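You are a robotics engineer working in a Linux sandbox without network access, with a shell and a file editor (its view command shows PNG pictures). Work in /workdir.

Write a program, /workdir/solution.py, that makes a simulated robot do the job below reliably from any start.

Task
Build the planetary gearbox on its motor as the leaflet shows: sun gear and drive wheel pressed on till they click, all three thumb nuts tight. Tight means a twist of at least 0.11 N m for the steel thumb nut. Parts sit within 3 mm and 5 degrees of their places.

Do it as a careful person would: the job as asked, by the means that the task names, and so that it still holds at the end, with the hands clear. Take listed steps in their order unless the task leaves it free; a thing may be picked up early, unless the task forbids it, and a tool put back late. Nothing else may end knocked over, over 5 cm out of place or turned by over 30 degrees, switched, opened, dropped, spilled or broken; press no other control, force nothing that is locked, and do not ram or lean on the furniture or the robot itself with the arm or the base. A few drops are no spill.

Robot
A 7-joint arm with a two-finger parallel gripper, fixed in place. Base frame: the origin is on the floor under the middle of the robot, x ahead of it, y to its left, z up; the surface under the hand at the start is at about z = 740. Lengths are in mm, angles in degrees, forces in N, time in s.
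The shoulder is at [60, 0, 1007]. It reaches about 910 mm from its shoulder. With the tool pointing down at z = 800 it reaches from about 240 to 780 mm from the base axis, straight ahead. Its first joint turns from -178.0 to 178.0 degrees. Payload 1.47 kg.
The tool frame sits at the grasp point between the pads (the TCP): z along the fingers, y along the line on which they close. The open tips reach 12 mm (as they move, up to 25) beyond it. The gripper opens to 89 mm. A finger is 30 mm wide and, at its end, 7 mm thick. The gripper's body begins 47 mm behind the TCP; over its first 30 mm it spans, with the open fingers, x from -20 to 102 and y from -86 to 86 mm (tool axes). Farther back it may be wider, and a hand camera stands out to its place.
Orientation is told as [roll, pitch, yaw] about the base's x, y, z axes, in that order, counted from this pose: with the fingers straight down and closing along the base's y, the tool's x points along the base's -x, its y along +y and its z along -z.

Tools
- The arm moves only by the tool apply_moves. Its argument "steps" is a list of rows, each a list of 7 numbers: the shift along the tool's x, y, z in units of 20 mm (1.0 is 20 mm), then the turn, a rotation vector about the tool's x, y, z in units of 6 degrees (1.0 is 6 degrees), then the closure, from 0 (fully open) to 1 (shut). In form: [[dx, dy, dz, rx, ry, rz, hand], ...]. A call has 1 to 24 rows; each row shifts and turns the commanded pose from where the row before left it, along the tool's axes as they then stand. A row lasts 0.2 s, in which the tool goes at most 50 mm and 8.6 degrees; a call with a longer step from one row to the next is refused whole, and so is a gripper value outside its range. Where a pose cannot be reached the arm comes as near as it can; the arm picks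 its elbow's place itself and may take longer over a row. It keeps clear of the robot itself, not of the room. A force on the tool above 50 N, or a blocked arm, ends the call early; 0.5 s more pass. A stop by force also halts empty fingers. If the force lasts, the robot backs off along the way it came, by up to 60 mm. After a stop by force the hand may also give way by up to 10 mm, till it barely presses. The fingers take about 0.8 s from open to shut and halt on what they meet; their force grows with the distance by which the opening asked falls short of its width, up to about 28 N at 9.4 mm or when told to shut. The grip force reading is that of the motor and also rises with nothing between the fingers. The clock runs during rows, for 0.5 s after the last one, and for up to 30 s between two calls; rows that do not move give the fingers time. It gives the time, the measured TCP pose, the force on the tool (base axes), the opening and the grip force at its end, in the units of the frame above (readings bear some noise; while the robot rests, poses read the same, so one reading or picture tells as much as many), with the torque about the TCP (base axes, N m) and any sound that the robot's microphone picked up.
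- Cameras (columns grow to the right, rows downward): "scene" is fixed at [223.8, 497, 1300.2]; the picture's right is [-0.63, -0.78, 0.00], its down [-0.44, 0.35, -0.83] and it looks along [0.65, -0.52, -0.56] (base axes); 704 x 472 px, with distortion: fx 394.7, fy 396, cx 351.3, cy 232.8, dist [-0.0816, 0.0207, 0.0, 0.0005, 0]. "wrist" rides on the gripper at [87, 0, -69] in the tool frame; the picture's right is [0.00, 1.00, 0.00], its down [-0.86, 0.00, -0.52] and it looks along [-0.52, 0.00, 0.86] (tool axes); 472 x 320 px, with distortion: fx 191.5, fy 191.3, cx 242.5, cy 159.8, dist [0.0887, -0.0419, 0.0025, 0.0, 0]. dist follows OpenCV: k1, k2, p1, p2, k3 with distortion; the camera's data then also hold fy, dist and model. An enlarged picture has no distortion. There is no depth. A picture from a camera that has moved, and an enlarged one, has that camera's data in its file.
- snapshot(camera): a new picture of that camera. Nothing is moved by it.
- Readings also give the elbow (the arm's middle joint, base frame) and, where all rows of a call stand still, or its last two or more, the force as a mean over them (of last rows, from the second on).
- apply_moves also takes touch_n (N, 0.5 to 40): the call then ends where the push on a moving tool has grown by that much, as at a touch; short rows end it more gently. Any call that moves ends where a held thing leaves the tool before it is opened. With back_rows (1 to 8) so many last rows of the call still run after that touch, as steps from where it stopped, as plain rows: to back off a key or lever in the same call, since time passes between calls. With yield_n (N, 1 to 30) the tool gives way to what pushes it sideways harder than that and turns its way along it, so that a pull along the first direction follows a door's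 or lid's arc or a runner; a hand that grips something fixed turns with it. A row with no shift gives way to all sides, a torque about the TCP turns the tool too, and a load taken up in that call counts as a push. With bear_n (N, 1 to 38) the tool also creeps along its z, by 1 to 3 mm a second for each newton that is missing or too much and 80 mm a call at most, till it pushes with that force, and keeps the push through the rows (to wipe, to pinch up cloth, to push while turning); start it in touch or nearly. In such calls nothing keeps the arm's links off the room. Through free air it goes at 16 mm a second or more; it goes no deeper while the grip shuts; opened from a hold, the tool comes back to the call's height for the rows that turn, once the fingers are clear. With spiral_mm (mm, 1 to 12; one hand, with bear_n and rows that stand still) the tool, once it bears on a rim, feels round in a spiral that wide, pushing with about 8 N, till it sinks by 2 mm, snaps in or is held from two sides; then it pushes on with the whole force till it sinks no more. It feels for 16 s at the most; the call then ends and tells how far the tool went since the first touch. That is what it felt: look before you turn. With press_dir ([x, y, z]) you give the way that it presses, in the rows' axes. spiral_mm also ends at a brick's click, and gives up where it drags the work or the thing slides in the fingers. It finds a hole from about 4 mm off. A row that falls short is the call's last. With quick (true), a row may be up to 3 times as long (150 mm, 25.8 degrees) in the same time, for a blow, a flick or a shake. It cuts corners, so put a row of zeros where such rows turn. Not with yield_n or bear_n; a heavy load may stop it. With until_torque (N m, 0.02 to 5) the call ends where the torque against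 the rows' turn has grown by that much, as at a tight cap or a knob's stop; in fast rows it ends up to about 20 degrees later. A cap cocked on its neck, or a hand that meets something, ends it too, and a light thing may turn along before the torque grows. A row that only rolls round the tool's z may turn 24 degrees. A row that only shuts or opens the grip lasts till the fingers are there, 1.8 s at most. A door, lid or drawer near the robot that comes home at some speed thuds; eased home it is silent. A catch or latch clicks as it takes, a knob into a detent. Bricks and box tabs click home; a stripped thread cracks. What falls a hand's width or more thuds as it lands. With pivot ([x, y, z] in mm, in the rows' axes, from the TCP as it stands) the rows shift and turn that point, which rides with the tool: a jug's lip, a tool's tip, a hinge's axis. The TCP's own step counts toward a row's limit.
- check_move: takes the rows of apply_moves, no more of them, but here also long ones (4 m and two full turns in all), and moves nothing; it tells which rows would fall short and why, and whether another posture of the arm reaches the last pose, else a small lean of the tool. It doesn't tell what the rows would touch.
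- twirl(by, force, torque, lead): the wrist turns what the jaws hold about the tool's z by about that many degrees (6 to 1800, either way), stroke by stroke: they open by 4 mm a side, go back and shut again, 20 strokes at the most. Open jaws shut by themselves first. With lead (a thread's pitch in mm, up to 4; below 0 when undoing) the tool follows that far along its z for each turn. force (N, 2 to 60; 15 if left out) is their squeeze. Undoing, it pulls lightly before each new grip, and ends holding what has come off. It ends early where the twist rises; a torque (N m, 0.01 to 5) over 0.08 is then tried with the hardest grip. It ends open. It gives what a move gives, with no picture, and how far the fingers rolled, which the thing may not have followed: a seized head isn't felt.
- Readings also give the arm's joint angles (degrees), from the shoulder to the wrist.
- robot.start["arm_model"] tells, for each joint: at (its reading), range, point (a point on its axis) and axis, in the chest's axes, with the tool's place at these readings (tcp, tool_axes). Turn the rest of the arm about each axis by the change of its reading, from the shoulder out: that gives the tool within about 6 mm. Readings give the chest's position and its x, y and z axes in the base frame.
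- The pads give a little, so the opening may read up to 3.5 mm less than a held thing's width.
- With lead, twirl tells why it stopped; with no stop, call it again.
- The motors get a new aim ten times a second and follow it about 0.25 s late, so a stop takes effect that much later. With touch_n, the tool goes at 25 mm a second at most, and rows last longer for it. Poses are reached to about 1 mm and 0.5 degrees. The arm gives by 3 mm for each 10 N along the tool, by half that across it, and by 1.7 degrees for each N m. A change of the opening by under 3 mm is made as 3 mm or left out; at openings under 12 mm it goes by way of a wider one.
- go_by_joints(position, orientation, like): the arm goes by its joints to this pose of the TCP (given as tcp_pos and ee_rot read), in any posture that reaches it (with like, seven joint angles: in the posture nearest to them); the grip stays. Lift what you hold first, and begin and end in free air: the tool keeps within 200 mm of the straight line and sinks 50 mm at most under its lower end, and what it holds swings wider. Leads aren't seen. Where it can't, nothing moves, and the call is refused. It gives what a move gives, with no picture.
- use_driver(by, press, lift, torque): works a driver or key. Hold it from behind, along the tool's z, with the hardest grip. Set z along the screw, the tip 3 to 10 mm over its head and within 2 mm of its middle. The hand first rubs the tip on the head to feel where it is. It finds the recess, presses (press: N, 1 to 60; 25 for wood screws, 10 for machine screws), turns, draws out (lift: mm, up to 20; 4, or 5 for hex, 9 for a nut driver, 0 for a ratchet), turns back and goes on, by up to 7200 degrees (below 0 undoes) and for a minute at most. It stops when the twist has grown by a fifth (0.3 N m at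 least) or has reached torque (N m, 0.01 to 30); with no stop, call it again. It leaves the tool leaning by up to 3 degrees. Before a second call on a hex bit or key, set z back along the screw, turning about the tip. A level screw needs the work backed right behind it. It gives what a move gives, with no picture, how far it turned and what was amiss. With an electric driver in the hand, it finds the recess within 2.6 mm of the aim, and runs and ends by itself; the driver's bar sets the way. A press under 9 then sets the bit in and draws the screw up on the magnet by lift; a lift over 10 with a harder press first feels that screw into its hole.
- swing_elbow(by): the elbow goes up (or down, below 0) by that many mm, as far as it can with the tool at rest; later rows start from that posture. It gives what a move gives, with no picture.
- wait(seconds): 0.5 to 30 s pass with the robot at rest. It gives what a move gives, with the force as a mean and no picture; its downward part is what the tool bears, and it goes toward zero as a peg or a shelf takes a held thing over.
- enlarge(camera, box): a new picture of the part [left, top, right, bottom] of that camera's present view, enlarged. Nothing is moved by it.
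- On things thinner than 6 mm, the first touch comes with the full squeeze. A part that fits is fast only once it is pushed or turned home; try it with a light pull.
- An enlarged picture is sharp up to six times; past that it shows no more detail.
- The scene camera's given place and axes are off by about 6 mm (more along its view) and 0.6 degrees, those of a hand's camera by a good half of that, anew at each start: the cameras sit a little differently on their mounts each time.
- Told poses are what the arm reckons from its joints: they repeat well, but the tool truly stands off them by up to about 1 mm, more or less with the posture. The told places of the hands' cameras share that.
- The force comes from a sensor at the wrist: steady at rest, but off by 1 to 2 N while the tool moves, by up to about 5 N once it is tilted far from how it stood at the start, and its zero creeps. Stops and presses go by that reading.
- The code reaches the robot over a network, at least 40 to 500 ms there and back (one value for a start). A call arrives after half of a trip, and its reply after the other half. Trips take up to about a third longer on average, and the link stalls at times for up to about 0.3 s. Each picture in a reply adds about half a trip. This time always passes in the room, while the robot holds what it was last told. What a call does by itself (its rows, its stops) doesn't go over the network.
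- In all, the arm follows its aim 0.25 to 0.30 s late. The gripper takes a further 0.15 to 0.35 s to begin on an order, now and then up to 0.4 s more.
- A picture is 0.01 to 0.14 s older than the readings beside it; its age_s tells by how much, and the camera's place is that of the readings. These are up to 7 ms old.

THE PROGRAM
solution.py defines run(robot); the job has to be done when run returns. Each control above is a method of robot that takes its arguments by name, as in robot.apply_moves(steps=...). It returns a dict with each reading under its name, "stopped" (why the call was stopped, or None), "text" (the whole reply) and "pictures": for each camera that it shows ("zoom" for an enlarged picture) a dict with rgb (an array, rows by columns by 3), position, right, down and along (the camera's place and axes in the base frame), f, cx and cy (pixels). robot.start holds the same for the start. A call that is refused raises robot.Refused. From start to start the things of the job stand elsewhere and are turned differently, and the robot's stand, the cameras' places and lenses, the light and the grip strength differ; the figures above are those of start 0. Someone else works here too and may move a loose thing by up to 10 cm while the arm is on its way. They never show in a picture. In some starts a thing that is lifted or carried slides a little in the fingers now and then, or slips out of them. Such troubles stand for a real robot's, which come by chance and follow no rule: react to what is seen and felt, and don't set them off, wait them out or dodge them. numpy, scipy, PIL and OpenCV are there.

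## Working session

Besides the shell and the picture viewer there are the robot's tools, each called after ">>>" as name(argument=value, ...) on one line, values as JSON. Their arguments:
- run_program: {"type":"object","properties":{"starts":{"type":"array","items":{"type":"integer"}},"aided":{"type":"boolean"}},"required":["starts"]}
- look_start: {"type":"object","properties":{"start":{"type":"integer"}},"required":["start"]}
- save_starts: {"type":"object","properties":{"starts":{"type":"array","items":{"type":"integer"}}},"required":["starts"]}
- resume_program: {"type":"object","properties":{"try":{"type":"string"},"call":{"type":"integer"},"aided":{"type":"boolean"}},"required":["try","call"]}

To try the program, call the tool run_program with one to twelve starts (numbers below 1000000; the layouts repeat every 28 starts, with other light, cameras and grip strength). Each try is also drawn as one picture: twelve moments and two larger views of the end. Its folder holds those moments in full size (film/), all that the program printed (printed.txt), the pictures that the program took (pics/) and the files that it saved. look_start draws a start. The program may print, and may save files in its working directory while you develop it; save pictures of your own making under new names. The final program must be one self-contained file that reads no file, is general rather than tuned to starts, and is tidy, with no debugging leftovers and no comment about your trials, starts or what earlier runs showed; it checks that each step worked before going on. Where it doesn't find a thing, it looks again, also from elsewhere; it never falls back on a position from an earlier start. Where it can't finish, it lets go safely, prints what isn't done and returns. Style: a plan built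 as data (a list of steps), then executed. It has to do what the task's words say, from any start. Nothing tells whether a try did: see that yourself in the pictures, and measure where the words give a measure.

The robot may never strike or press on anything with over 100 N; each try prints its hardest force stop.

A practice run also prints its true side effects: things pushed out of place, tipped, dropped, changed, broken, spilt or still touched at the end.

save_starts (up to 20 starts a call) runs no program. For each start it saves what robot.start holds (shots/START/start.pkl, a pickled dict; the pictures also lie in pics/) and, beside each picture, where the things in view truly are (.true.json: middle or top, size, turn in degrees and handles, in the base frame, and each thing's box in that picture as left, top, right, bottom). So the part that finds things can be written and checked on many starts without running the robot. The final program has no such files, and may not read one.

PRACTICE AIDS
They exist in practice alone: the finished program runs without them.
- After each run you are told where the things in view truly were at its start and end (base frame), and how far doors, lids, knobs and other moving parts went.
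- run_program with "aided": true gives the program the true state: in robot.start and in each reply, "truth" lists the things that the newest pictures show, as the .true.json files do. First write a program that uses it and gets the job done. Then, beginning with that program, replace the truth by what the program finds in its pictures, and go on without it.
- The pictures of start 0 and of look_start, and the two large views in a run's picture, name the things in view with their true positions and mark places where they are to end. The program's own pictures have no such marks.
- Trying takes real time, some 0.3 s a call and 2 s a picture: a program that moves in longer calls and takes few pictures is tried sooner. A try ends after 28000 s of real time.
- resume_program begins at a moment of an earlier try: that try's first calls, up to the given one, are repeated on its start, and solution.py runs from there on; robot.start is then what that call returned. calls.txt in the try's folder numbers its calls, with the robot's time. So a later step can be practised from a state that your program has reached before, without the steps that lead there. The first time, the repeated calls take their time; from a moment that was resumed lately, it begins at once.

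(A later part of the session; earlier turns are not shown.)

>>> run_program(starts=[200,201,202,203,204,205,206,207,208,209,210,211], aided=true)

```text
start 200: the program ran to its end; ended at 661 s after 524 calls; force stops 0; side effects: none; picture: runs/024_start200/film.png
truly, at the start (base frame, mm): planet carrier middle [730.0, 188.0, 754.0], turned -143.0 degrees; planet gear middle [481.0, 89.0, 749.0], turned 124.0 degrees; planet gear middle [702.0, 122.0, 749.0], turned 37.0 degrees; planet gear middle [594.0, 10.0, 749.0], turned -8.0 degrees; ring gear middle [371.0, 51.0, 754.0], turned 102.0 degrees; output carrier middle [520.0, -26.0, 758.0], turned 33.0 degrees; gearbox cover middle [710.0, 33.0, 747.0], turned -31.0 degrees; output bearing middle [623.0, -163.0, 743.0], turned -158.0 degrees; sun gear middle [491.0, 157.0, 745.0], turned 114.0 degrees; steel thumb nut middle [572.0, 276.0, 748.0], turned -128.0 degrees; steel thumb nut middle [470.0, 29.0, 748.0], turned -19.0 degrees; steel thumb nut middle [351.0, 273.0, 748.0], turned 58.0 degrees; filament drive wheel middle [492.0, -112.0, 749.0], turned 109.0 degrees
truly, at the end (base frame, mm): planet carrier middle [597.0, 150.0, 802.0], turned 101.0 degrees; planet gear middle [481.0, 89.0, 749.0], turned 124.0 degrees; planet gear middle [702.0, 122.0, 749.0], turned 37.0 degrees; planet gear middle [594.0, 10.0, 749.0], turned -8.0 degrees; ring gear middle [371.0, 51.0, 754.0], turned 102.0 degrees; output carrier middle [520.0, -26.0, 758.0], turned 33.0 degrees; gearbox cover middle [710.0, 33.0, 747.0], turned -31.0 degrees; output bearing middle [623.0, -163.0, 743.0], turned -158.0 degrees; sun gear middle [491.0, 157.0, 745.0], turned 114.0 degrees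; steel thumb nut middle [572.0, 276.0, 748.0], turned -128.0 degrees; steel thumb nut middle [470.0, 29.0, 748.0], turned -19.0 degrees; steel thumb nut middle [351.0, 273.0, 748.0], turned 58.0 degrees; filament drive wheel middle [492.0, -112.0, 749.0], turned 109.0 degrees; lift motor middle [542.0, -385.0, 770.0], turned -84.0 degrees; axis foot middle [587.0, -520.0, 762.0], turned -90.0 degrees; lift carriage middle [537.0, -700.0, 750.0], turned -87.0 degrees
FORCE seat planet carrier r 0
FELLON planet carrier False
DROP planet carrier [('[-0 -0 62]', 0)]
TROUBLE Trouble('no planet carrier was found')

start 201: the program ran to its end; ended at 1447 s after 660 calls; force stops 0; side effects: none; picture: runs/024_start201/film.png
truly, at the start (base frame, mm): planet carrier middle [670.0, 291.0, 754.0], turned 72.0 degrees; planet gear middle [578.0, 227.0, 749.0], turned -42.0 degrees; planet gear middle [631.0, 201.0, 749.0], turned 129.0 degrees; planet gear middle [661.0, 149.0, 749.0], turned 108.0 degrees; ring gear middle [425.0, 65.0, 754.0], turned 104.0 degrees; output carrier middle [731.0, -50.0, 758.0], turned -113.0 degrees; gearbox cover middle [532.0, -250.0, 747.0], turned 24.0 degrees; output bearing middle [517.0, -11.0, 743.0], turned -120.0 degrees; sun gear middle [507.0, 141.0, 745.0], turned -112.0 degrees; steel thumb nut middle [686.0, -139.0, 748.0], turned -146.0 degrees; steel thumb nut middle [453.0, 346.0, 748.0], turned -95.0 degrees; steel thumb nut middle [681.0, 59.0, 748.0], turned 125.0 degrees; filament drive wheel middle [639.0, -70.0, 749.0], turned -128.0 degrees
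truly, at the end (base frame, mm): ring gear middle [593.0, 44.0, 802.0], turned 150.0 degrees; output carrier middle [597.0, 51.0, 828.0], turned -88.0 degrees; gearbox cover middle [593.0, 57.0, 824.0], turned 30.0 degrees; output bearing middle [597.0, 51.0, 829.0], turned -83.0 degrees; steel thumb nut middle [579.0, 19.0, 830.0], turned -121.0 degrees; steel thumb nut middle [632.0, 50.0, 830.0], turned -127.0 degrees; steel thumb nut middle [579.0, 81.0, 830.0], turned 78.0 degrees; filament drive wheel middle [597.0, 51.0, 842.0], turned -111.0 degrees; leaflet middle [886.0, 66.0, 873.0], turned -87.0 degrees
FORCE low sun gear r 128
FELLON sun gear False
DROP sun gear [('[-89 90 5]', 0)]
TURNED sun gear -72
TURNED sun gear -84
TURNED sun gear -72
TURNED sun gear -84
FORCE low planet gear r 138
DROP planet gear [('[34 129 8]', 111)]
TURNED planet gear 73
DROP output carrier [('[135 -99 18]', 0)]
FORCE seat output bearing r 1
FELLON output bearing True
FORCE low steel thumb nut r 295
FELLON steel thumb nut False
DROP steel thumb nut [('[-81 232 9]', 90), ('[84 9 8]', 0)]
FORCE seat steel thumb nut r 35
FELLON steel thumb nut True
TURNED steel thumb nut -84
FORCE low steel thumb nut r 113
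FELLON steel thumb nut False
DROP steel thumb nut [('[3 97 8]', 0)]
done

start 202: the program ran to its end; ended at 1443 s after 687 calls; force stops 0; side effects: none; picture: runs/024_start202/film.png
truly, at the start (base frame, mm): planet carrier middle [409.0, 105.0, 754.0], turned -80.0 degrees; planet gear middle [778.0, 135.0, 749.0], turned -3.0 degrees; planet gear middle [813.0, 64.0, 749.0], turned 139.0 degrees; planet gear middle [705.0, 292.0, 749.0], turned -5.0 degrees; ring gear middle [428.0, -24.0, 754.0], turned -71.0 degrees; output carrier middle [778.0, -135.0, 758.0], turned -19.0 degrees; gearbox cover middle [549.0, -99.0, 747.0], turned 94.0 degrees; output bearing middle [638.0, -136.0, 743.0], turned -176.0 degrees; sun gear middle [558.0, 84.0, 745.0], turned -56.0 degrees; steel thumb nut middle [496.0, 52.0, 748.0], turned 124.0 degrees; steel thumb nut middle [525.0, 128.0, 748.0], turned 108.0 degrees; steel thumb nut middle [606.0, -20.0, 748.0], turned -70.0 degrees; filament drive wheel middle [651.0, 30.0, 749.0], turned 14.0 degrees
truly, at the end (base frame, mm): ring gear middle [643.0, 107.0, 802.0], turned 30.0 degrees; output carrier middle [647.0, 100.0, 828.0], turned 30.0 degrees; gearbox cover middle [644.0, 94.0, 824.0], turned 150.0 degrees; output bearing middle [647.0, 100.0, 829.0], turned -150.0 degrees; steel thumb nut middle [629.0, 70.0, 830.0], turned 104.0 degrees; steel thumb nut middle [629.0, 131.0, 830.0], turned 80.0 degrees; steel thumb nut middle [682.0, 100.0, 830.0], turned -72.0 degrees; filament drive wheel middle [647.0, 100.0, 842.0], turned 90.0 degrees; leaflet middle [957.0, 107.0, 873.0], turned -88.0 degrees
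FORCE low sun gear r 91
FELLON sun gear False
DROP sun gear [('[-89 -16 5]', 0)]
FORCE seat planet gear r 15
FELLON planet gear False
DROP planet gear [('[72 174 9]', 0)]
FORCE low planet gear r 99
FELLON planet gear False
DROP planet gear [('[-74 -62 9]', 0)]
FORCE low planet gear r 99
DROP planet gear [('[-72 -69 9]', 0)]
FORCE low ring gear r 213
FELLON ring gear False
DROP ring gear [('[-162 -81 15]', 0)]
FORCE seat output bearing r 1
FELLON output bearing True
FORCE seat steel thumb nut r 35
FELLON steel thumb nut True
done

start 203: the program ran to its end; ended at 1197 s after 842 calls; force stops 0; side effects: none; picture: runs/024_start203/film.png
truly, at the start (base frame, mm): planet carrier middle [613.0, 202.0, 754.0], turned 27.0 degrees; planet gear middle [815.0, 33.0, 749.0], turned -67.0 degrees; planet gear middle [537.0, 43.0, 749.0], turned -72.0 degrees; planet gear middle [636.0, 265.0, 749.0], turned -177.0 degrees; ring gear middle [616.0, -299.0, 754.0], turned 130.0 degrees; output carrier middle [728.0, 128.0, 758.0], turned -106.0 degrees; gearbox cover middle [784.0, -86.0, 747.0], turned -67.0 degrees; output bearing middle [671.0, -49.0, 743.0], turned 143.0 degrees; sun gear middle [742.0, 336.0, 745.0], turned -115.0 degrees; steel thumb nut middle [699.0, 357.0, 748.0], turned -138.0 degrees; steel thumb nut middle [481.0, 156.0, 748.0], turned -37.0 degrees; steel thumb nut middle [703.0, 196.0, 748.0], turned -42.0 degrees; filament drive wheel middle [611.0, -81.0, 749.0], turned 167.0 degrees; motor strap middle [607.0, -405.0, 744.0], turned -95.0 degrees; shaft coupler middle [692.0, -385.0, 752.0], turned 90.0 degrees; lift motor middle [592.0, -485.0, 770.0], turned -84.0 degrees
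truly, at the end (base frame, mm): ring gear middle [643.0, 44.0, 803.0], turned 150.0 degrees; output carrier middle [647.0, 54.0, 833.0], turned -90.0 degrees; gearbox cover middle [784.0, -86.0, 747.0], turned -67.0 degrees; output bearing middle [671.0, -49.0, 743.0], turned 143.0 degrees; steel thumb nut middle [699.0, 357.0, 748.0], turned -138.0 degrees; steel thumb nut middle [481.0, 156.0, 748.0], turned -37.0 degrees; steel thumb nut middle [703.0, 196.0, 748.0], turned -42.0 degrees; filament drive wheel middle [611.0, -81.0, 749.0], turned 167.0 degrees
FORCE low planet gear r 100
FELLON planet gear False
DROP planet gear [('[9 -86 8]', 110)]
TURNED planet gear 84
MISSED planet gear
FORCE low planet gear r 144
FELLON planet gear False
DROP planet gear [('[-57 -87 9]', 0)]
FORCE low ring gear r 312
DROP ring gear [('[-21 -327 15]', 0)]
FORCE seat output carrier r 0
SLID output carrier
DROP output carrier [('[-0 3 93]', 0)]
TROUBLE Trouble('no output carrier was found')

start 204: the program ran to its end; ended at 902 s after 624 calls; force stops 0; side effects: none; picture: runs/024_start204/film.png
truly, at the start (base frame, mm): planet carrier middle [700.0, 108.0, 754.0], turned 94.0 degrees; planet gear middle [752.0, 59.0, 749.0], turned 82.0 degrees; planet gear middle [524.0, 18.0, 749.0], turned 35.0 degrees; planet gear middle [572.0, 195.0, 749.0], turned -107.0 degrees; ring gear middle [427.0, 65.0, 754.0], turned -173.0 degrees; output carrier middle [525.0, -181.0, 758.0], turned 148.0 degrees; gearbox cover middle [675.0, -15.0, 747.0], turned -166.0 degrees; output bearing middle [761.0, -113.0, 743.0], turned -80.0 degrees; sun gear middle [686.0, 161.0, 745.0], turned 96.0 degrees; steel thumb nut middle [490.0, 175.0, 748.0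], turned 71.0 degrees; steel thumb nut middle [630.0, 191.0, 748.0], turned -50.0 degrees; steel thumb nut middle [695.0, 198.0, 748.0], turned 45.0 degrees; filament drive wheel middle [618.0, -108.0, 749.0], turned -165.0 degrees; motor strap middle [557.0, -355.0, 744.0], turned -95.0 degrees; lift motor middle [542.0, -435.0, 770.0], turned -84.0 degrees; shaft coupler middle [642.0, -335.0, 752.0], turned 90.0 degrees
truly, at the end (base frame, mm): ring gear middle [604.0, 101.0, 802.0], turned -90.0 degrees; output carrier middle [597.0, 100.0, 828.0], turned 151.0 degrees; gearbox cover middle [594.0, 94.0, 824.0], turned 150.0 degrees; output bearing middle [597.0, 100.0, 829.0], turned -7.0 degrees; steel thumb nut middle [632.0, 100.0, 830.0], turned 57.0 degrees; steel thumb nut middle [579.0, 69.0, 830.0], turned -87.0 degrees; steel thumb nut middle [579.0, 131.0, 830.0], turned -18.0 degrees; filament drive wheel middle [597.0, 100.0, 842.0], turned -120.0 degrees; leaflet middle [905.0, 45.0, 873.0], turned -87.0 degrees
FORCE seat sun gear r 1
FELLON sun gear True
FORCE low ring gear r 121
FELLON ring gear False
DROP ring gear [('[-126 -22 14]', 0)]
FORCE seat output carrier r 0
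SLID output carrier
FORCE seat gearbox cover r 1
FELLON gearbox cover True
FORCE low output bearing r 218
FELLON output bearing False
DROP output bearing [('[-32 -217 3]', 0)]
FORCE low steel thumb nut r 131
FELLON steel thumb nut False
DROP steel thumb nut [('[-107 74 8]', 0)]
FORCE low drive wheel r 174
FELLON drive wheel False
DROP drive wheel [('[22 -169 9]', 0)]
done

start 205: the program ran to its end; ended at 1012 s after 561 calls; force stops 0; side effects: none; picture: runs/024_start205/film.png
truly, at the start (base frame, mm): planet carrier middle [555.0, -77.0, 754.0], turned -29.0 degrees; planet gear middle [716.0, 302.0, 749.0], turned 150.0 degrees; planet gear middle [471.0, 120.0, 749.0], turned -42.0 degrees; planet gear middle [526.0, 125.0, 749.0], turned -7.0 degrees; ring gear middle [589.0, 218.0, 754.0], turned 143.0 degrees; output carrier middle [405.0, -113.0, 758.0], turned -151.0 degrees; gearbox cover middle [698.0, -187.0, 747.0], turned 167.0 degrees; output bearing middle [536.0, -253.0, 743.0], turned -1.0 degrees; sun gear middle [635.0, 387.0, 745.0], turned 89.0 degrees; steel thumb nut middle [676.0, 364.0, 748.0], turned 139.0 degrees; steel thumb nut middle [691.0, 82.0, 748.0], turned -162.0 degrees; steel thumb nut middle [640.0, 297.0, 748.0], turned 105.0 degrees; filament drive wheel middle [673.0, 165.0, 749.0], turned -61.0 degrees; motor strap middle [557.0, -405.0, 744.0], turned -95.0 degrees
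truly, at the end (base frame, mm): ring gear middle [594.0, 43.0, 802.0], turned 150.0 degrees; output carrier middle [597.0, 50.0, 828.0], turned -89.0 degrees; gearbox cover middle [605.0, 50.0, 824.0], turned -90.0 degrees; output bearing middle [597.0, 50.0, 829.0], turned 29.0 degrees; steel thumb nut middle [579.0, 19.0, 830.0], turned 83.0 degrees; steel thumb nut middle [632.0, 50.0, 830.0], turned 132.0 degrees; steel thumb nut middle [579.0, 81.0, 830.0], turned 70.0 degrees; filament drive wheel middle [597.0, 50.0, 842.0], turned -17.0 degrees; leaflet middle [912.0, 53.0, 873.0], turned -89.0 degrees
FORCE low planet carrier r 134
FELLON planet carrier False
DROP planet carrier [('[-43 -127 14]', 0)]
FORCE low sun gear r 117
DROP sun gear [('[46 97 5]', 0)]
FORCE seat planet gear r 15
FELLON planet gear True
FORCE seat planet gear r 15
FELLON planet gear True
FORCE low planet gear r 150
FELLON planet gear False
DROP planet gear [('[-28 -145 9]', 0)]
FORCE low gearbox cover r 252
DROP gearbox cover [('[99 -229 7]', 0)]
SLID gearbox cover
FORCE seat output bearing r 1
FELLON output bearing True
SLID steel thumb nut
DROP steel thumb nut [('[-21 211 8]', 0)]
done

start 206: the program ran to its end; ended at 2162 s after 1058 calls; force stops 0; side effects: none; picture: runs/024_start206/film.png
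truly, at the start (base frame, mm): planet carrier middle [710.0, 316.0, 754.0], turned -117.0 degrees; planet gear middle [577.0, -70.0, 749.0], turned 34.0 degrees; planet gear middle [716.0, 21.0, 749.0], turned 39.0 degrees; planet gear middle [520.0, -14.0, 749.0], turned 51.0 degrees; ring gear middle [474.0, 62.0, 754.0], turned -97.0 degrees; output carrier middle [469.0, 202.0, 758.0], turned -40.0 degrees; gearbox cover middle [404.0, -136.0, 747.0], turned -119.0 degrees; output bearing middle [691.0, -77.0, 743.0], turned -155.0 degrees; sun gear middle [473.0, -56.0, 745.0], turned 80.0 degrees; steel thumb nut middle [629.0, 315.0, 748.0], turned 51.0 degrees; steel thumb nut middle [667.0, 186.0, 748.0], turned -132.0 degrees; steel thumb nut middle [736.0, 210.0, 748.0], turned -74.0 degrees; filament drive wheel middle [564.0, -128.0, 749.0], turned -46.0 degrees
truly, at the end (base frame, mm): planet carrier middle [598.0, 50.0, 802.0], turned 149.0 degrees; planet gear middle [577.0, -70.0, 749.0], turned 34.0 degrees; planet gear middle [716.0, 21.0, 749.0], turned 39.0 degrees; planet gear middle [520.0, -14.0, 749.0], turned 51.0 degrees; ring gear middle [474.0, 62.0, 754.0], turned -97.0 degrees; output carrier middle [469.0, 202.0, 758.0], turned -40.0 degrees; gearbox cover middle [404.0, -136.0, 747.0], turned -119.0 degrees; output bearing middle [691.0, -77.0, 743.0], turned -155.0 degrees; steel thumb nut middle [667.0, 186.0, 748.0], turned -132.0 degrees; steel thumb nut middle [736.0, 210.0, 748.0], turned -74.0 degrees; filament drive wheel middle [564.0, -128.0, 749.0], turned -46.0 degrees
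FORCE seat sun gear r 0
FELLON sun gear False
DROP sun gear [('[5 -3 62]', 71)]
NOGRASP sun gear [-149 -16 -39] 90
NOGRASP sun gear [-148 -15 -39] 90
NOGRASP sun gear [-100 12 -39] 90
NOGRASP sun gear [-98 6 -39] 90
NOGRASP sun gear [-147 -14 -39] 90
NOGRASP sun gear [-148 -16 -39] 90
NOGRASP sun gear [-149 -15 -39] 90
TROUBLE Trouble('the sun gear could not be taken')

start 207: the program ran to its end; ended at 1259 s after 697 calls; force stops 0; side effects: none; picture: runs/024_start207/film.png
truly, at the start (base frame, mm): planet carrier middle [712.0, -155.0, 754.0], turned 78.0 degrees; planet gear middle [726.0, -58.0, 749.0], turned 58.0 degrees; planet gear middle [813.0, 15.0, 749.0], turned 18.0 degrees; planet gear middle [543.0, 197.0, 749.0], turned 49.0 degrees; ring gear middle [798.0, 216.0, 754.0], turned -150.0 degrees; output carrier middle [691.0, 206.0, 758.0], turned 105.0 degrees; gearbox cover middle [626.0, -216.0, 747.0], turned -176.0 degrees; output bearing middle [781.0, -157.0, 743.0], turned 80.0 degrees; sun gear middle [635.0, 213.0, 745.0], turned -9.0 degrees; steel thumb nut middle [717.0, 129.0, 748.0], turned -59.0 degrees; steel thumb nut middle [674.0, -75.0, 748.0], turned 137.0 degrees; steel thumb nut middle [859.0, 329.0, 748.0], turned -95.0 degrees; filament drive wheel middle [570.0, 9.0, 749.0], turned 160.0 degrees
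truly, at the end (base frame, mm): ring gear middle [694.0, 43.0, 802.0], turned 150.0 degrees; output carrier middle [697.0, 50.0, 828.0], turned 150.0 degrees; gearbox cover middle [694.0, 44.0, 824.0], turned 150.0 degrees; output bearing middle [697.0, 50.0, 829.0], turned 75.0 degrees; steel thumb nut middle [679.0, 81.0, 830.0], turned -136.0 degrees; steel thumb nut middle [733.0, 50.0, 830.0], turned 121.0 degrees; steel thumb nut middle [679.0, 19.0, 830.0], turned -7.0 degrees; filament drive wheel middle [697.0, 50.0, 842.0], turned 158.0 degrees
FORCE low sun gear r 175
FELLON sun gear False
DROP sun gear [('[-62 163 5]', 0)]
FORCE low planet gear r 214
FELLON planet gear False
DROP planet gear [('[-156 125 9]', 90)]
FORCE seat planet gear r 15
FELLON planet gear True
TURNED planet gear -84
FORCE seat planet gear r 15
FELLON planet gear True
DROP output bearing [('[-87 -205 3]', 0)]
FORCE low output bearing r 177
FELLON output bearing False
DROP output bearing [('[-66 -171 3]', 0)]
SLID output bearing
FORCE low steel thumb nut r 116
FELLON steel thumb nut False
DROP steel thumb nut [('[-22 80 8]', 180)]
TURNED steel thumb nut -72
TURNED steel thumb nut -84
FORCE seat steel thumb nut r 35
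FELLON steel thumb nut True
done

start 208: the program ran to its end; ended at 228 s after 162 calls; force stops 0; side effects: none; picture: runs/024_start208/film.png
truly, at the start (base frame, mm): planet carrier middle [691.0, 254.0, 754.0], turned 101.0 degrees; planet gear middle [552.0, 7.0, 749.0], turned -96.0 degrees; planet gear middle [743.0, 302.0, 749.0], turned -23.0 degrees; planet gear middle [727.0, 146.0, 749.0], turned -96.0 degrees; ring gear middle [722.0, -124.0, 754.0], turned -94.0 degrees; output carrier middle [700.0, -275.0, 758.0], turned 29.0 degrees; gearbox cover middle [523.0, -197.0, 747.0], turned 9.0 degrees; output bearing middle [631.0, 184.0, 743.0], turned 92.0 degrees; sun gear middle [505.0, -114.0, 745.0], turned 101.0 degrees; steel thumb nut middle [587.0, 225.0, 748.0], turned -124.0 degrees; steel thumb nut middle [589.0, 135.0, 748.0], turned 98.0 degrees; steel thumb nut middle [568.0, -61.0, 748.0], turned -15.0 degrees; filament drive wheel middle [796.0, -63.0, 749.0], turned -84.0 degrees
truly, at the end (base frame, mm): planet carrier middle [647.0, 50.0, 802.0], turned 17.0 degrees; planet gear middle [552.0, 7.0, 749.0], turned -96.0 degrees; planet gear middle [743.0, 302.0, 749.0], turned -23.0 degrees; planet gear middle [727.0, 146.0, 749.0], turned -96.0 degrees; ring gear middle [722.0, -124.0, 754.0], turned -94.0 degrees; output carrier middle [700.0, -275.0, 758.0], turned 29.0 degrees; gearbox cover middle [523.0, -197.0, 747.0], turned 9.0 degrees; output bearing middle [631.0, 184.0, 743.0], turned 92.0 degrees; sun gear middle [654.0, 48.0, 801.0], turned 75.0 degrees; steel thumb nut middle [587.0, 225.0, 748.0], turned -124.0 degrees; steel thumb nut middle [589.0, 135.0, 748.0], turned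 98.0 degrees; steel thumb nut middle [568.0, -61.0, 748.0], turned -15.0 degrees; filament drive wheel middle [796.0, -63.0, 749.0], turned -84.0 degrees; leaflet middle [954.0, 59.0, 873.0], turned -86.0 degrees
FORCE seat planet carrier r 0
FELLON planet carrier True
TAKEBACK sun gear
TAKEBACK sun gear
MISSED sun gear
TROUBLE Trouble('the sun gear sticks, and is not known to be home')

start 209: the program ran to its end; ended at 1075 s after 594 calls; force stops 0; side effects: none; picture: runs/024_start209/film.png
truly, at the start (base frame, mm): planet carrier middle [710.0, 188.0, 754.0], turned -152.0 degrees; planet gear middle [634.0, 325.0, 749.0], turned -127.0 degrees; planet gear middle [509.0, 141.0, 749.0], turned 81.0 degrees; planet gear middle [560.0, 145.0, 749.0], turned 142.0 degrees; ring gear middle [549.0, -58.0, 754.0], turned -144.0 degrees; output carrier middle [511.0, -191.0, 758.0], turned -147.0 degrees; gearbox cover middle [735.0, -84.0, 747.0], turned 169.0 degrees; output bearing middle [603.0, -212.0, 743.0], turned 6.0 degrees; sun gear middle [802.0, 188.0, 745.0], turned -110.0 degrees; steel thumb nut middle [597.0, 52.0, 748.0], turned 60.0 degrees; steel thumb nut middle [570.0, 192.0, 748.0], turned 71.0 degrees; steel thumb nut middle [736.0, 32.0, 748.0], turned -153.0 degrees; filament drive wheel middle [662.0, -21.0, 749.0], turned 108.0 degrees
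truly, at the end (base frame, mm): ring gear middle [655.0, 101.0, 802.0], turned -90.0 degrees; output carrier middle [647.0, 100.0, 828.0], turned -83.0 degrees; gearbox cover middle [643.0, 94.0, 824.0], turned 150.0 degrees; output bearing middle [647.0, 100.0, 829.0], turned 35.0 degrees; steel thumb nut middle [682.0, 100.0, 830.0], turned -149.0 degrees; steel thumb nut middle [629.0, 131.0, 830.0], turned 52.0 degrees; steel thumb nut middle [629.0, 70.0, 830.0], turned 81.0 degrees; filament drive wheel middle [647.0, 100.0, 842.0], turned 136.0 degrees; leaflet middle [947.0, 86.0, 873.0], turned -94.0 degrees
FORCE seat sun gear r 0
FELLON sun gear True
FORCE seat planet gear r 16
FELLON planet gear True
FORCE low planet gear r 111
DROP planet gear [('[1 110 9]', 0)]
FORCE low ring gear r 184
FELLON ring gear False
DROP ring gear [('[-97 -166 15]', 0)]
FORCE low output carrier r 293
DROP output carrier [('[-118 -271 18]', 0)]
FORCE seat gearbox cover r 0
FELLON gearbox cover True
FORCE low steel thumb nut r 112
FELLON steel thumb nut False
DROP steel thumb nut [('[91 -120 8]', 70)]
NOGRASP steel thumb nut [50 9 -40] 90
TURNED steel thumb nut 70
done

start 210: the program ran to its end; ended at 1720 s after 918 calls; force stops 0; side effects: none; picture: runs/024_start210/film.png
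truly, at the start (base frame, mm): planet carrier middle [526.0, 194.0, 754.0], turned -106.0 degrees; planet gear middle [768.0, 137.0, 749.0], turned 178.0 degrees; planet gear middle [423.0, 319.0, 749.0], turned -98.0 degrees; planet gear middle [400.0, 208.0, 749.0], turned 52.0 degrees; ring gear middle [623.0, 227.0, 754.0], turned -12.0 degrees; output carrier middle [532.0, -186.0, 758.0], turned -144.0 degrees; gearbox cover middle [483.0, 6.0, 747.0], turned -66.0 degrees; output bearing middle [679.0, 115.0, 743.0], turned 85.0 degrees; sun gear middle [518.0, 110.0, 745.0], turned 12.0 degrees; steel thumb nut middle [632.0, 316.0, 748.0], turned 146.0 degrees; steel thumb nut middle [711.0, 215.0, 748.0], turned 136.0 degrees; steel thumb nut middle [497.0, 323.0, 748.0], turned -67.0 degrees; filament drive wheel middle [685.0, -27.0, 749.0], turned -11.0 degrees; motor strap middle [557.0, -355.0, 744.0], turned -95.0 degrees
truly, at the end (base frame, mm): planet carrier middle [597.0, 100.0, 802.0], turned -90.0 degrees; planet gear middle [768.0, 137.0, 749.0], turned 178.0 degrees; planet gear middle [423.0, 319.0, 749.0], turned -98.0 degrees; planet gear middle [400.0, 208.0, 749.0], turned 52.0 degrees; ring gear middle [623.0, 227.0, 754.0], turned -12.0 degrees; output carrier middle [532.0, -186.0, 758.0], turned -144.0 degrees; gearbox cover middle [483.0, 6.0, 747.0], turned -66.0 degrees; output bearing middle [679.0, 115.0, 743.0], turned 85.0 degrees; sun gear middle [571.0, 128.0, 750.0], turned 119.0 degrees; steel thumb nut middle [632.0, 316.0, 748.0], turned 146.0 degrees; steel thumb nut middle [711.0, 215.0, 748.0], turned 136.0 degrees; steel thumb nut middle [497.0, 323.0, 748.0], turned -67.0 degrees; filament drive wheel middle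 [685.0, -27.0, 749.0], turned -11.0 degrees; leaflet middle [902.0, 99.0, 873.0], turned -89.0 degrees
FORCE low planet carrier r 116
FELLON planet carrier False
DROP planet carrier [('[-71 93 14]', 0)]
FORCE seat sun gear r 0
FELLON sun gear False
DROP sun gear [('[-26 28 10]', 180)]
NOGRASP sun gear [46 19 -39] 90
NOGRASP sun gear [-25 23 -38] 0
NOGRASP sun gear [-27 27 -38] 0
NOGRASP sun gear [45 98 -39] 90
NOGRASP sun gear [42 98 -39] 90
NOGRASP sun gear [-6 -35 -34] 90
NOGRASP sun gear [-13 113 -39] 90
NOGRASP sun gear [46 96 -39] 90
NOGRASP sun gear [-26 27 -38] 180
TROUBLE Trouble('the sun gear could not be taken')

start 211: the program ran to its end; ended at 1038 s after 711 calls; force stops 0; side effects: none; picture: runs/024_start211/film.png
truly, at the start (base frame, mm): planet carrier middle [339.0, -370.0, 754.0], turned 99.0 degrees; planet gear middle [234.0, -553.0, 749.0], turned -166.0 degrees; planet gear middle [112.0, -470.0, 749.0], turned 70.0 degrees; planet gear middle [244.0, -434.0, 749.0], turned -46.0 degrees; ring gear middle [144.0, -387.0, 754.0], turned -16.0 degrees; output carrier middle [29.0, -460.0, 758.0], turned 23.0 degrees; gearbox cover middle [21.0, -587.0, 747.0], turned -111.0 degrees; output bearing middle [-44.0, -499.0, 743.0], turned -93.0 degrees; sun gear middle [441.0, -670.0, 745.0], turned -92.0 degrees; steel thumb nut middle [432.0, -514.0, 748.0], turned 122.0 degrees; steel thumb nut middle [226.0, -626.0, 748.0], turned 32.0 degrees; steel thumb nut middle [69.0, -727.0, 748.0], turned -146.0 degrees; filament drive wheel middle [22.0, -381.0, 749.0], turned -119.0 degrees
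truly, at the end (base frame, mm): ring gear middle [156.0, -543.0, 802.0], turned -60.0 degrees; output carrier middle [150.0, -547.0, 828.0], turned 48.0 degrees; gearbox cover middle [157.0, -543.0, 824.0], turned -60.0 degrees; output bearing middle [150.0, -547.0, 829.0], turned -57.0 degrees; steel thumb nut middle [150.0, -583.0, 830.0], turned 96.0 degrees; steel thumb nut middle [181.0, -529.0, 830.0], turned -1.0 degrees; steel thumb nut middle [119.0, -529.0, 830.0], turned 148.0 degrees; filament drive wheel middle [150.0, -547.0, 842.0], turned -127.0 degrees; leaflet middle [137.0, -863.0, 873.0], turned -178.0 degrees
FORCE seat planet carrier r 1
FELLON planet carrier True
SLID sun gear
FORCE seat planet gear r 15
FELLON planet gear True
FORCE low planet gear r 98
FELLON planet gear False
DROP planet gear [('[78 80 9]', 0)]
FORCE low planet gear r 84
FELLON planet gear False
DROP planet gear [('[85 -6 9]', 0)]
FORCE low ring gear r 119
FORCE seat output bearing r 0
FELLON output bearing True
SLID steel thumb nut
FORCE low drive wheel r 209
FELLON drive wheel False
DROP drive wheel []
done
```

```bash
cd /workdir; ls; wc -l src/*.py; cat build.sh; cat dev_run.py
```

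```text
__pycache__
build.sh
crop.py
dev.py
dev_force.py
dev_run.py
dev_topple.py
ed.py
gb.py
hook.py
m1.py
m2.py
m3.py
meas.py
mont.py
pics
resume.py
runs
shots
solution.py
src
start0
summ.py
t1.py
t10.py
t11.py
t12.py
t13.py
t14.py
t15.py
t16.py
t2.py
t3.py
t4.py
t5.py
t6.py
t7.py
t8.py
t9.py
tmp
topple.py
  102 src/a_head.py
  241 src/b_shapes.py
  391 src/c_vision.py
  148 src/d_arm.py
  267 src/e_bench.py
   47 src/f_plan.py
  541 src/g_build.py
 1737 total
#!/bin/bash
cd /workdir; cat src/[a-z]_*.py > gb.py
import sys; sys.path.insert(0,'/workdir')
import gb,hook,traceback
from gb import *
from hook import say,f1
def run(robot):
    robot=hook.spy(robot);hook.watch()
    B=Builder(robot,PLAN);arm=B.arm;b=B.bench;cam=B.camera
    try:
        B.prepare()
        for t in b.things: say('THING',t.shape.name,f1(t.pose[:3,3]),'%.2f'%t.quality)
        for k,st in enumerate(PLAN):
            hook.checkpoint(B,k);say('STEP',k,st.shape.name)
            B.perform(st)
        hook.checkpoint(B,13);B.retire()
        print('done')
    except Exception as e:
        print('TROUBLE',repr(e)[:100]);say(traceback.format_exc());hook.evidence(robot)
```

```bash
cd /workdir; cat src/a_head.py src/b_shapes.py
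```

```text
"""Builds the planetary gearbox on its motor, in the order of the leaflet.

Lengths are in mm, angles in degrees, forces in N.  A pose is a 4 x 4 matrix.  Parts are found by fitting
their outlines to enlarged pictures of the wrist camera.
"""
from contextlib import suppress
from dataclasses import dataclass, field, replace
from functools import cache, cached_property
from itertools import chain, product, takewhile
from typing import NamedTuple

import cv2
import numpy as np
from scipy.optimize import least_squares
from scipy.spatial.transform import Rotation


class Trouble(Exception):
    """A step did not work."""


class Dropped(Exception):
    """The held part has left the fingers."""


# ---------------------------------------------------------------------------------------------- geometry

def pose(position=(0, 0, 0), turn=(0, 0, 0)):
    """The pose at a position, turned by a rotation vector."""
    matrix = np.eye(4)
    matrix[:3, :3] = Rotation.from_rotvec(turn, degrees=True).as_matrix()
    matrix[:3, 3] = position
    return matrix


def upright(position=(0, 0, 0), yaw=0.0):
    return pose(position, (0, 0, yaw))


def shifted(frame, shift):
    """The pose moved along the base's axes."""
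    return pose(shift) @ frame


def raised(frame, by):
    return shifted(frame, (0, 0, by))


def inverse(frame):
    return np.linalg.inv(frame)


def transform(frame, points):
    return np.asarray(points, float) @ frame[:3, :3].T + frame[:3, 3]


def unit(vectors):
    return vectors / (np.linalg.norm(vectors, axis=-1, keepdims=True) + 1e-12)


def turn_of(frame):
    return Rotation.from_matrix(frame[:3, :3]).as_rotvec(degrees=True)


def yaw_of(frame):
    return bearing(frame[:2, 0])


def lean_of(frame):
    """The angle between a pose's z and the vertical."""
    return np.degrees(np.arccos(np.clip(frame[2, 2], -1, 1)))


def bearing(vector):
    return np.degrees(np.arctan2(vector[1], vector[0]))


def polar(radius, angle, z=0.0):
    return np.array([radius * np.cos(np.radians(angle)), radius * np.sin(np.radians(angle)), z])


def wrap(angle, period=360.0):
    return (angle + period / 2) % period - period / 2


def turned_near(frame, yaw, period):
    """Of the poses that look the same, the one whose yaw is nearest to `yaw`."""
    return frame @ upright(yaw=period * round(wrap(yaw - yaw_of(frame)) / period)) if period else frame


def apart(a, b):
    """The level distance between two poses."""
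    return np.linalg.norm(a[:2, 3] - b[:2, 3])


def tool_pose(position, heading, tilt=0.0):
    """Fingers down, the camera's side toward `heading`, the finger tips swung that way by `tilt`."""
    return upright(position, heading) @ pose(turn=(0, -tilt, 0)) @ pose(turn=(180, 0, 0))


def tilt_of(tool):
    return np.degrees(np.arcsin(np.clip(tool[2, 0], -1, 1)))


# ------------------------------------------------------------------------------------- shapes of the parts

STUD_CIRCLE = 35.5
PIN_CIRCLE = 15.0
THIRDS = (0.0, 120.0, 240.0)
PLATE_HEIGHT = 47.8
FOOT_SIZE = (43.5, 47.5)    # half the sides of the plate on which the motor stands
FOOT_HEIGHT = 4.8
ASKEW_LEAN = 3.0
FALLEN_LEAN = 35.0
INVERTED_LEAN = 150.0


@dataclass(eq=False)
class Shape:
    """A part in its own frame: the origin is under its middle, z runs up its axis."""
    name: str
    radius: float
    height: float
    period: float           # the turn that maps it onto itself; 0 for a round part
    rims: list              # (radius, z) of the circles round its axis that show from above
    solids: list            # (x, y, inner radius, outer radius, bottom, top) of the tubes that hide things
    paint: tuple            # (name of the colour, radius, z) of a circle on which that colour shows
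    outlines: list = field(default_factory=list)    # further edges, as rows of a point and the piece of edge round it
    posts: list = field(default_factory=list)       # (x, y, radius, bottom, top) of smooth cylinders
    rests: tuple = ()       # the leans at which it may come to lie after a fall
    waist: float = 0.0      # the height at which it is gripped then
    underside: list = field(default_factory=list)   # edges that show only then
    barrels: list = field(default_factory=list)     # cylinders that show only then
    ribs: list = field(default_factory=list)        # edges that show well only when it lies on its side
    likeness: float = 0.02  # by how much it may seem to fit better the wrong way up

    @property
    def bulk(self):
        """2 for the motor, 1 for the parts with lugs, 0 for the rest."""
        return self.radius // 30

    def edges(self, eye, fallen, lying):
        """Points and directions of all edges, with the flanks of its cylinders as seen from `eye`."""
        rows = self.outlines + [arc(radius, z) for radius, z in self.rims] + self.underside * fallen + self.ribs * lying
        for x, y, radius, bottom, top in self.posts + self.barrels * fallen:
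            toward = eye[:2] - (x, y)
            distance = np.linalg.norm(toward)
            if distance > 0.25 * abs(eye[2] - top) + radius:
                for side in (-1, 1):
                    foot = polar(radius, bearing(toward) + side * np.degrees(np.arccos(radius / distance))) + (x, y, 0)
                    rows.append(stroke(foot + (0, 0, bottom), foot + (0, 0, top)))
        return np.vstack(rows)

    def visible_edges(self, frame, eye):
        """The edges, in its own frame, that it shows at this pose to an eye in the base frame."""
        eye = transform(inverse(frame), eye)
        edges = self.edges(eye, has_fallen(frame), lies(frame))
        return edges[~self.hides(edges[:, :3], eye)]

    def middle(self, frame):
        return transform(frame, (0, 0, self.height / 2))

    def lowest(self, frame):
        """The height of its lowest point at this pose."""
        slope = np.linalg.norm(frame[2, :2])
        return min(transform(frame, (x, y, z))[2] - outer * slope for x, y, _, outer, *ends in self.solids for z in ends)

    def laid(self, frame, place):
        """The pose shifted so that it rests on a place, with its middle over it."""
        return shifted(frame, np.asarray(place) - (*self.middle(frame)[:2], self.lowest(frame)))

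    def hides(self, points, eye):
        """Which of the points this part hides from `eye`."""
        hidden = np.zeros(len(points), bool)
        rays = eye - points
        rise = np.where(np.abs(rays[:, 2]) < 1e-6, 1e-6, rays[:, 2])
        square = np.maximum((rays[:, :2] ** 2).sum(1), 1e-9)
        for x, y, inner, outer, bottom, top in self.solids:
            ends = np.sort(np.clip((np.array([[bottom + 0.2], [top - 0.2]]) - points[:, 2]) / rise, 0, 1), axis=0)
            offset = points[:, :2] - (x, y)
            nearest = np.clip(-(offset * rays[:, :2]).sum(1) / square, *ends)
            reach = np.linalg.norm(offset + np.vstack([ends, nearest])[..., None] * rays[:, :2], axis=2)
            hidden |= (ends[1] > ends[0]) & (reach[2] < outer - 0.15) & (reach[:2].max(0) > inner + 0.15)
        return hidden


def has_fallen(frame):
    return bool(lean_of(frame) > FALLEN_LEAN)


def lies(frame):
    return bool(FALLEN_LEAN < lean_of(frame) < INVERTED_LEAN)


def is_askew(frame):
    return bool(ASKEW_LEAN < lean_of(frame) <= FALLEN_LEAN)


def arc(radius, z, centre=(0, 0), first=0.0, last=360.0):
    count = int(np.ceil((last - first) / 360 * np.clip(6 * radius, 20, 110)))
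    angle = np.radians(first + (np.arange(count) + 0.5) * (last - first) / count)
    cos, sin, length = np.cos(angle), np.sin(angle), radius * np.radians(last - first) / count
    return np.stack([centre[0] + radius * cos, centre[1] + radius * sin, z + 0 * cos, -length * sin, length * cos, 0 * cos], 1)


def stroke(start, end, spacing=1.5):
    start, end = np.array(start, float), np.array(end, float)
    count = int(np.ceil(np.linalg.norm(end - start) / spacing))
    share = (np.arange(count)[:, None] + 0.5) / count
    return np.hstack([start + share * (end - start), np.tile((end - start) / count, (count, 1))])


def repeated(edges, period=120.0, first=0.0):
    """The edges, again and again round the axis."""
    edges = np.vstack(edges)
    turns = [upright(yaw=yaw)[:3, :3].T for yaw in np.arange(first, first + 360, period)]
    return np.vstack([np.hstack([edges[:, :3] @ turn, edges[:, 3:] @ turn]) for turn in turns])


def three(circle, *sizes):
    return [(*polar(circle, angle)[:2], *sizes) for angle in THIRDS]


def lug_outline(z):
    """The three lugs that the motor's plate, the ring gear and the cover share."""
    return repeated([arc(6.85, z, (STUD_CIRCLE, 0), -90, 90),
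                     stroke((27.5, 6.85, z), (STUD_CIRCLE, 6.85, z)), stroke((27.5, -6.85, z), (STUD_CIRCLE, -6.85, z))])


def lugged_solids(inner, bottom, top):
    return ([(0, 0, inner, 27.35, bottom, top)] + three(STUD_CIRCLE, 3.6, 6.85, bottom, top)
            + three(28.5, -1, 4.5, bottom, top))


def tooth_outline(z):
    return repeated([stroke((r0, side * w0, z), (r1, side * w1, z), 0.5) for side in (-1, 1)
                     for r0, w0, r1, w1 in ((6.4, 0.8, 7.4, 0.74), (7.4, 0.74, 8.4, 0.36))], 30)


def tooth_roots(z):
    return repeated([arc(5.95, z, first=11, last=19)], 30)


def tooth_tips():
    return repeated([stroke((8.5, 0, 1), (8.5, 0, 9))], 30)


MOTOR = Shape(
    "motor", 62, 43, 120, [(27.35, 0)],
    lugged_solids(-1, -3, 0) + three(STUD_CIRCLE, -1, 3, 0, 42.5) + [(0, 0, -1, 2.5, 0, 14.4), (0, 0, -1, 4.5, 0, 4)]
    + [(0, 0, -1, 25, -43, -3), (0, 4, -1, 43.5, -48, -43), (0, -4, -1, 43.5, -48, -43)]
    + [(x * inset, y * (inset + 4), -1, 43.5 - inset, -48, top)
       for x, y in product((-1, 1), repeat=2) for inset, top in ((24, -43), (37.5, -41))],
    ("steel", 18, 0), [lug_outline(0), repeated([arc(2.35, 43.2, (STUD_CIRCLE, 0))]), arc(1.8, 15)],
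    three(STUD_CIRCLE, 3, 2, 42) + [(0, 0, 2.5, 5, 14)])
CARRIER = Shape(
    "planet carrier", 19.8, 27.5, 120, [(19.8, 4.45), (5.15, 4.5)],
    [(0, 0, 5.15, 19.8, 0, 4.45)] + three(PIN_CIRCLE, -1, 2.45, 0, 26.7), ("teal", 10, 4.5),
    [repeated([arc(1.72, 27.45, (PIN_CIRCLE, 0))])], three(PIN_CIRCLE, 2.45, 12, 26),
    rests=(96, 114, 180), waist=2.2, underside=[arc(19.8, 0.6), arc(5.15, 0.6)])
SUN = Shape(
    "sun gear", 8.7, 10, 30, [(2.7, 10)], [(0, 0, 2.6, 8.55, 0, 10)], ("brass", 4.5, 10),
    [tooth_outline(10), tooth_roots(10)],
    rests=(90, 180), waist=5, underside=[tooth_outline(0), tooth_roots(0), arc(3.2, 0)], ribs=[tooth_tips()])
PLANET = Shape(
    "planet gear", 8.7, 18, 30, [(2.9, 18), (5.2, 18)], [(0, 0, 2.6, 5.7, 0, 17.9), (0, 0, 2.6, 8.55, 0, 10)],
    ("white", 4.2, 18), [tooth_outline(10)], [(0, 0, 5.8, 11, 17)],
    rests=(90, 110, 180), waist=5, underside=[tooth_outline(0), arc(2.9, 0)], ribs=[tooth_tips()], likeness=0.18)
RING = Shape(
    "ring gear", 42.5, 28.8, 120, [(24.05, 28.8), (27.38, 28.8)], lugged_solids(24, 0, 28.8), ("orange", 25.7, 28.8),
    [lug_outline(28.8), repeated([arc(3.2, 28.8, (STUD_CIRCLE, 0))])])
OUTPUT = Shape(
    "output carrier", 19.8, 35.8, 120, [(19.85, 6.35), (3.2, 35.8)], [(0, 0, -1, 19.8, 0, 6.35), (0, 0, -1, 3.95, 0, 35.1)],
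    ("teal", 10, 6.4), [repeated([arc(2.74, 6.35, (PIN_CIRCLE, 0))])], [(0, 0, 3.95, 14, 34.5)],
    rests=(118,), waist=3.2, underside=[arc(19.85, 0)])
COVER = Shape(
    "gearbox cover", 42.5, 13.8, 120, [(27.35, 5.1), (14.75, 13.7), (11.22, 13.8), (5.33, 9.4)],
    lugged_solids(5, 0, 5.1) + [(0, 0, 11.2, 14.75, 0, 13.7), (0, 0, 5.3, 14.75, 0, 9.4)],
    ("dark", 21, 5), [lug_outline(5.1), repeated([arc(3.24, 5.1, (STUD_CIRCLE, 0))])])
BEARING = Shape(
    "output bearing", 11, 7, 0, [(10.55, 6.9), (9.4, 6.9), (5.97, 6.9), (4.5, 6.9)], [(0, 0, 4.2, 11, 0, 6.5)], ("red", 7.8, 7))
NUT = Shape(
    "steel thumb nut", 8.6, 16.3, 0, [(8.25, 16.3), (3.74, 16.3)], [(0, 0, 3.2, 8.25, 7, 16.3), (0, 0, 3.2, 5.85, 0, 7)],
    ("steel", 6, 16), posts=[(0, 0, 8.4, 7.5, 16)],
    rests=(70, 90, 180), waist=11.5, underside=[arc(5.8, 0.1), arc(3.8, 0), arc(8.25, 7)], barrels=[(0, 0, 5.9, 0.5, 6.5)])
WHEEL = Shape(
    "drive wheel", 10, 17, 0, [(9.95, 16.65)], [(0, 0, -1, 9.95, 0.5, 16.65)], ("black", 6, 17), [arc(9.92, 0.8)],
    rests=(90, 180), waist=8.5, underside=[arc(4.2, 0)], barrels=[(0, 0, 10, 1, 16)])
KINDS = (MOTOR, RING, COVER, CARRIER, OUTPUT, BEARING, WHEEL, SUN, PLANET, NUT)


# ------------------------------------------------------------------------------------- shape of the gripper

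FULL_OPENING = 89.0
CORNER_RADIUS = 4.0


def tip_length(opening):
    """How far the finger tips reach beyond the TCP: they swing on links 55 mm long."""
    return np.sqrt(55.0 ** 2 - (opening / 2 - 8.9) ** 2) - 30.0


class Hand:
    """The gripper at an opening, as boxes in the tool's frame."""

    def __init__(self, opening):
        self.opening = opening
        pad, tip = opening / 2, tip_length(opening)
        finger = np.array([[(-15, pad, tip - 50), (15, pad + 7, tip)],
                           [(-8.5, pad, tip - 60), (8.5, pad + 13, tip - 8)],
                           [(-15, pad, -75), (15, 51 + 0.4 * opening, tip - 62)]])
        body, camera = [(-25, -52, -140), (25, 52, -45)], [(66, -18, -110), (104, 18, -47)]
        plug, wrist = [(-62, -25, -140), (-25, 25, -95)], [(-50, -50, -300), (50, 50, -140)]
        self.boxes = np.vstack([finger, np.sort(finger * (1, -1, 1), axis=1), [body, camera, plug, wrist]])

    def hides(self, points, eye):
        """Which of the points the fingers hide from `eye`."""
        rays = np.where(np.abs(eye - points) < 1e-6, 1e-6, eye - points)
        boxes = self.boxes[:6] + np.array([[-0.5], [0.5]])
        crossings = np.sort((boxes[:, :, None] - points) / rays, axis=1)
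        return (np.maximum(crossings[:, 0].max(2), 0) < crossings[:, 1].min(2)).any(0)

    @cached_property
    def skin(self):
        """Points on the undersides and the ends of the boxes, closest together near the finger tips."""
        points = []
        for low, high in self.boxes:
            spacing = 2.5 if high[2] > 0 else 7.0
            x, y, z = (np.linspace(a, b, int((b - a) / spacing) + 2) for a, b in zip(low, high))
            for face in ((x, y, z[-1:]), (x[[0, -1]], y, z[::-2])):
                points.append(np.stack(np.meshgrid(*face), -1).reshape(-1, 3))
        points = np.vstack(points)
        corner = np.clip(np.abs(points[:, 0]) - 15 + CORNER_RADIUS, 0, CORNER_RADIUS)
        lowest = tip_length(self.opening) - CORNER_RADIUS + np.sqrt(CORNER_RADIUS ** 2 - corner ** 2)
        return np.column_stack([points[:, :2], np.minimum(points[:, 2], lowest)])

    def lowest(self, tool):
        return transform(tool, self.skin)[:, 2].min()


@cache
def hand_at(opening):
    return Hand(opening)
```

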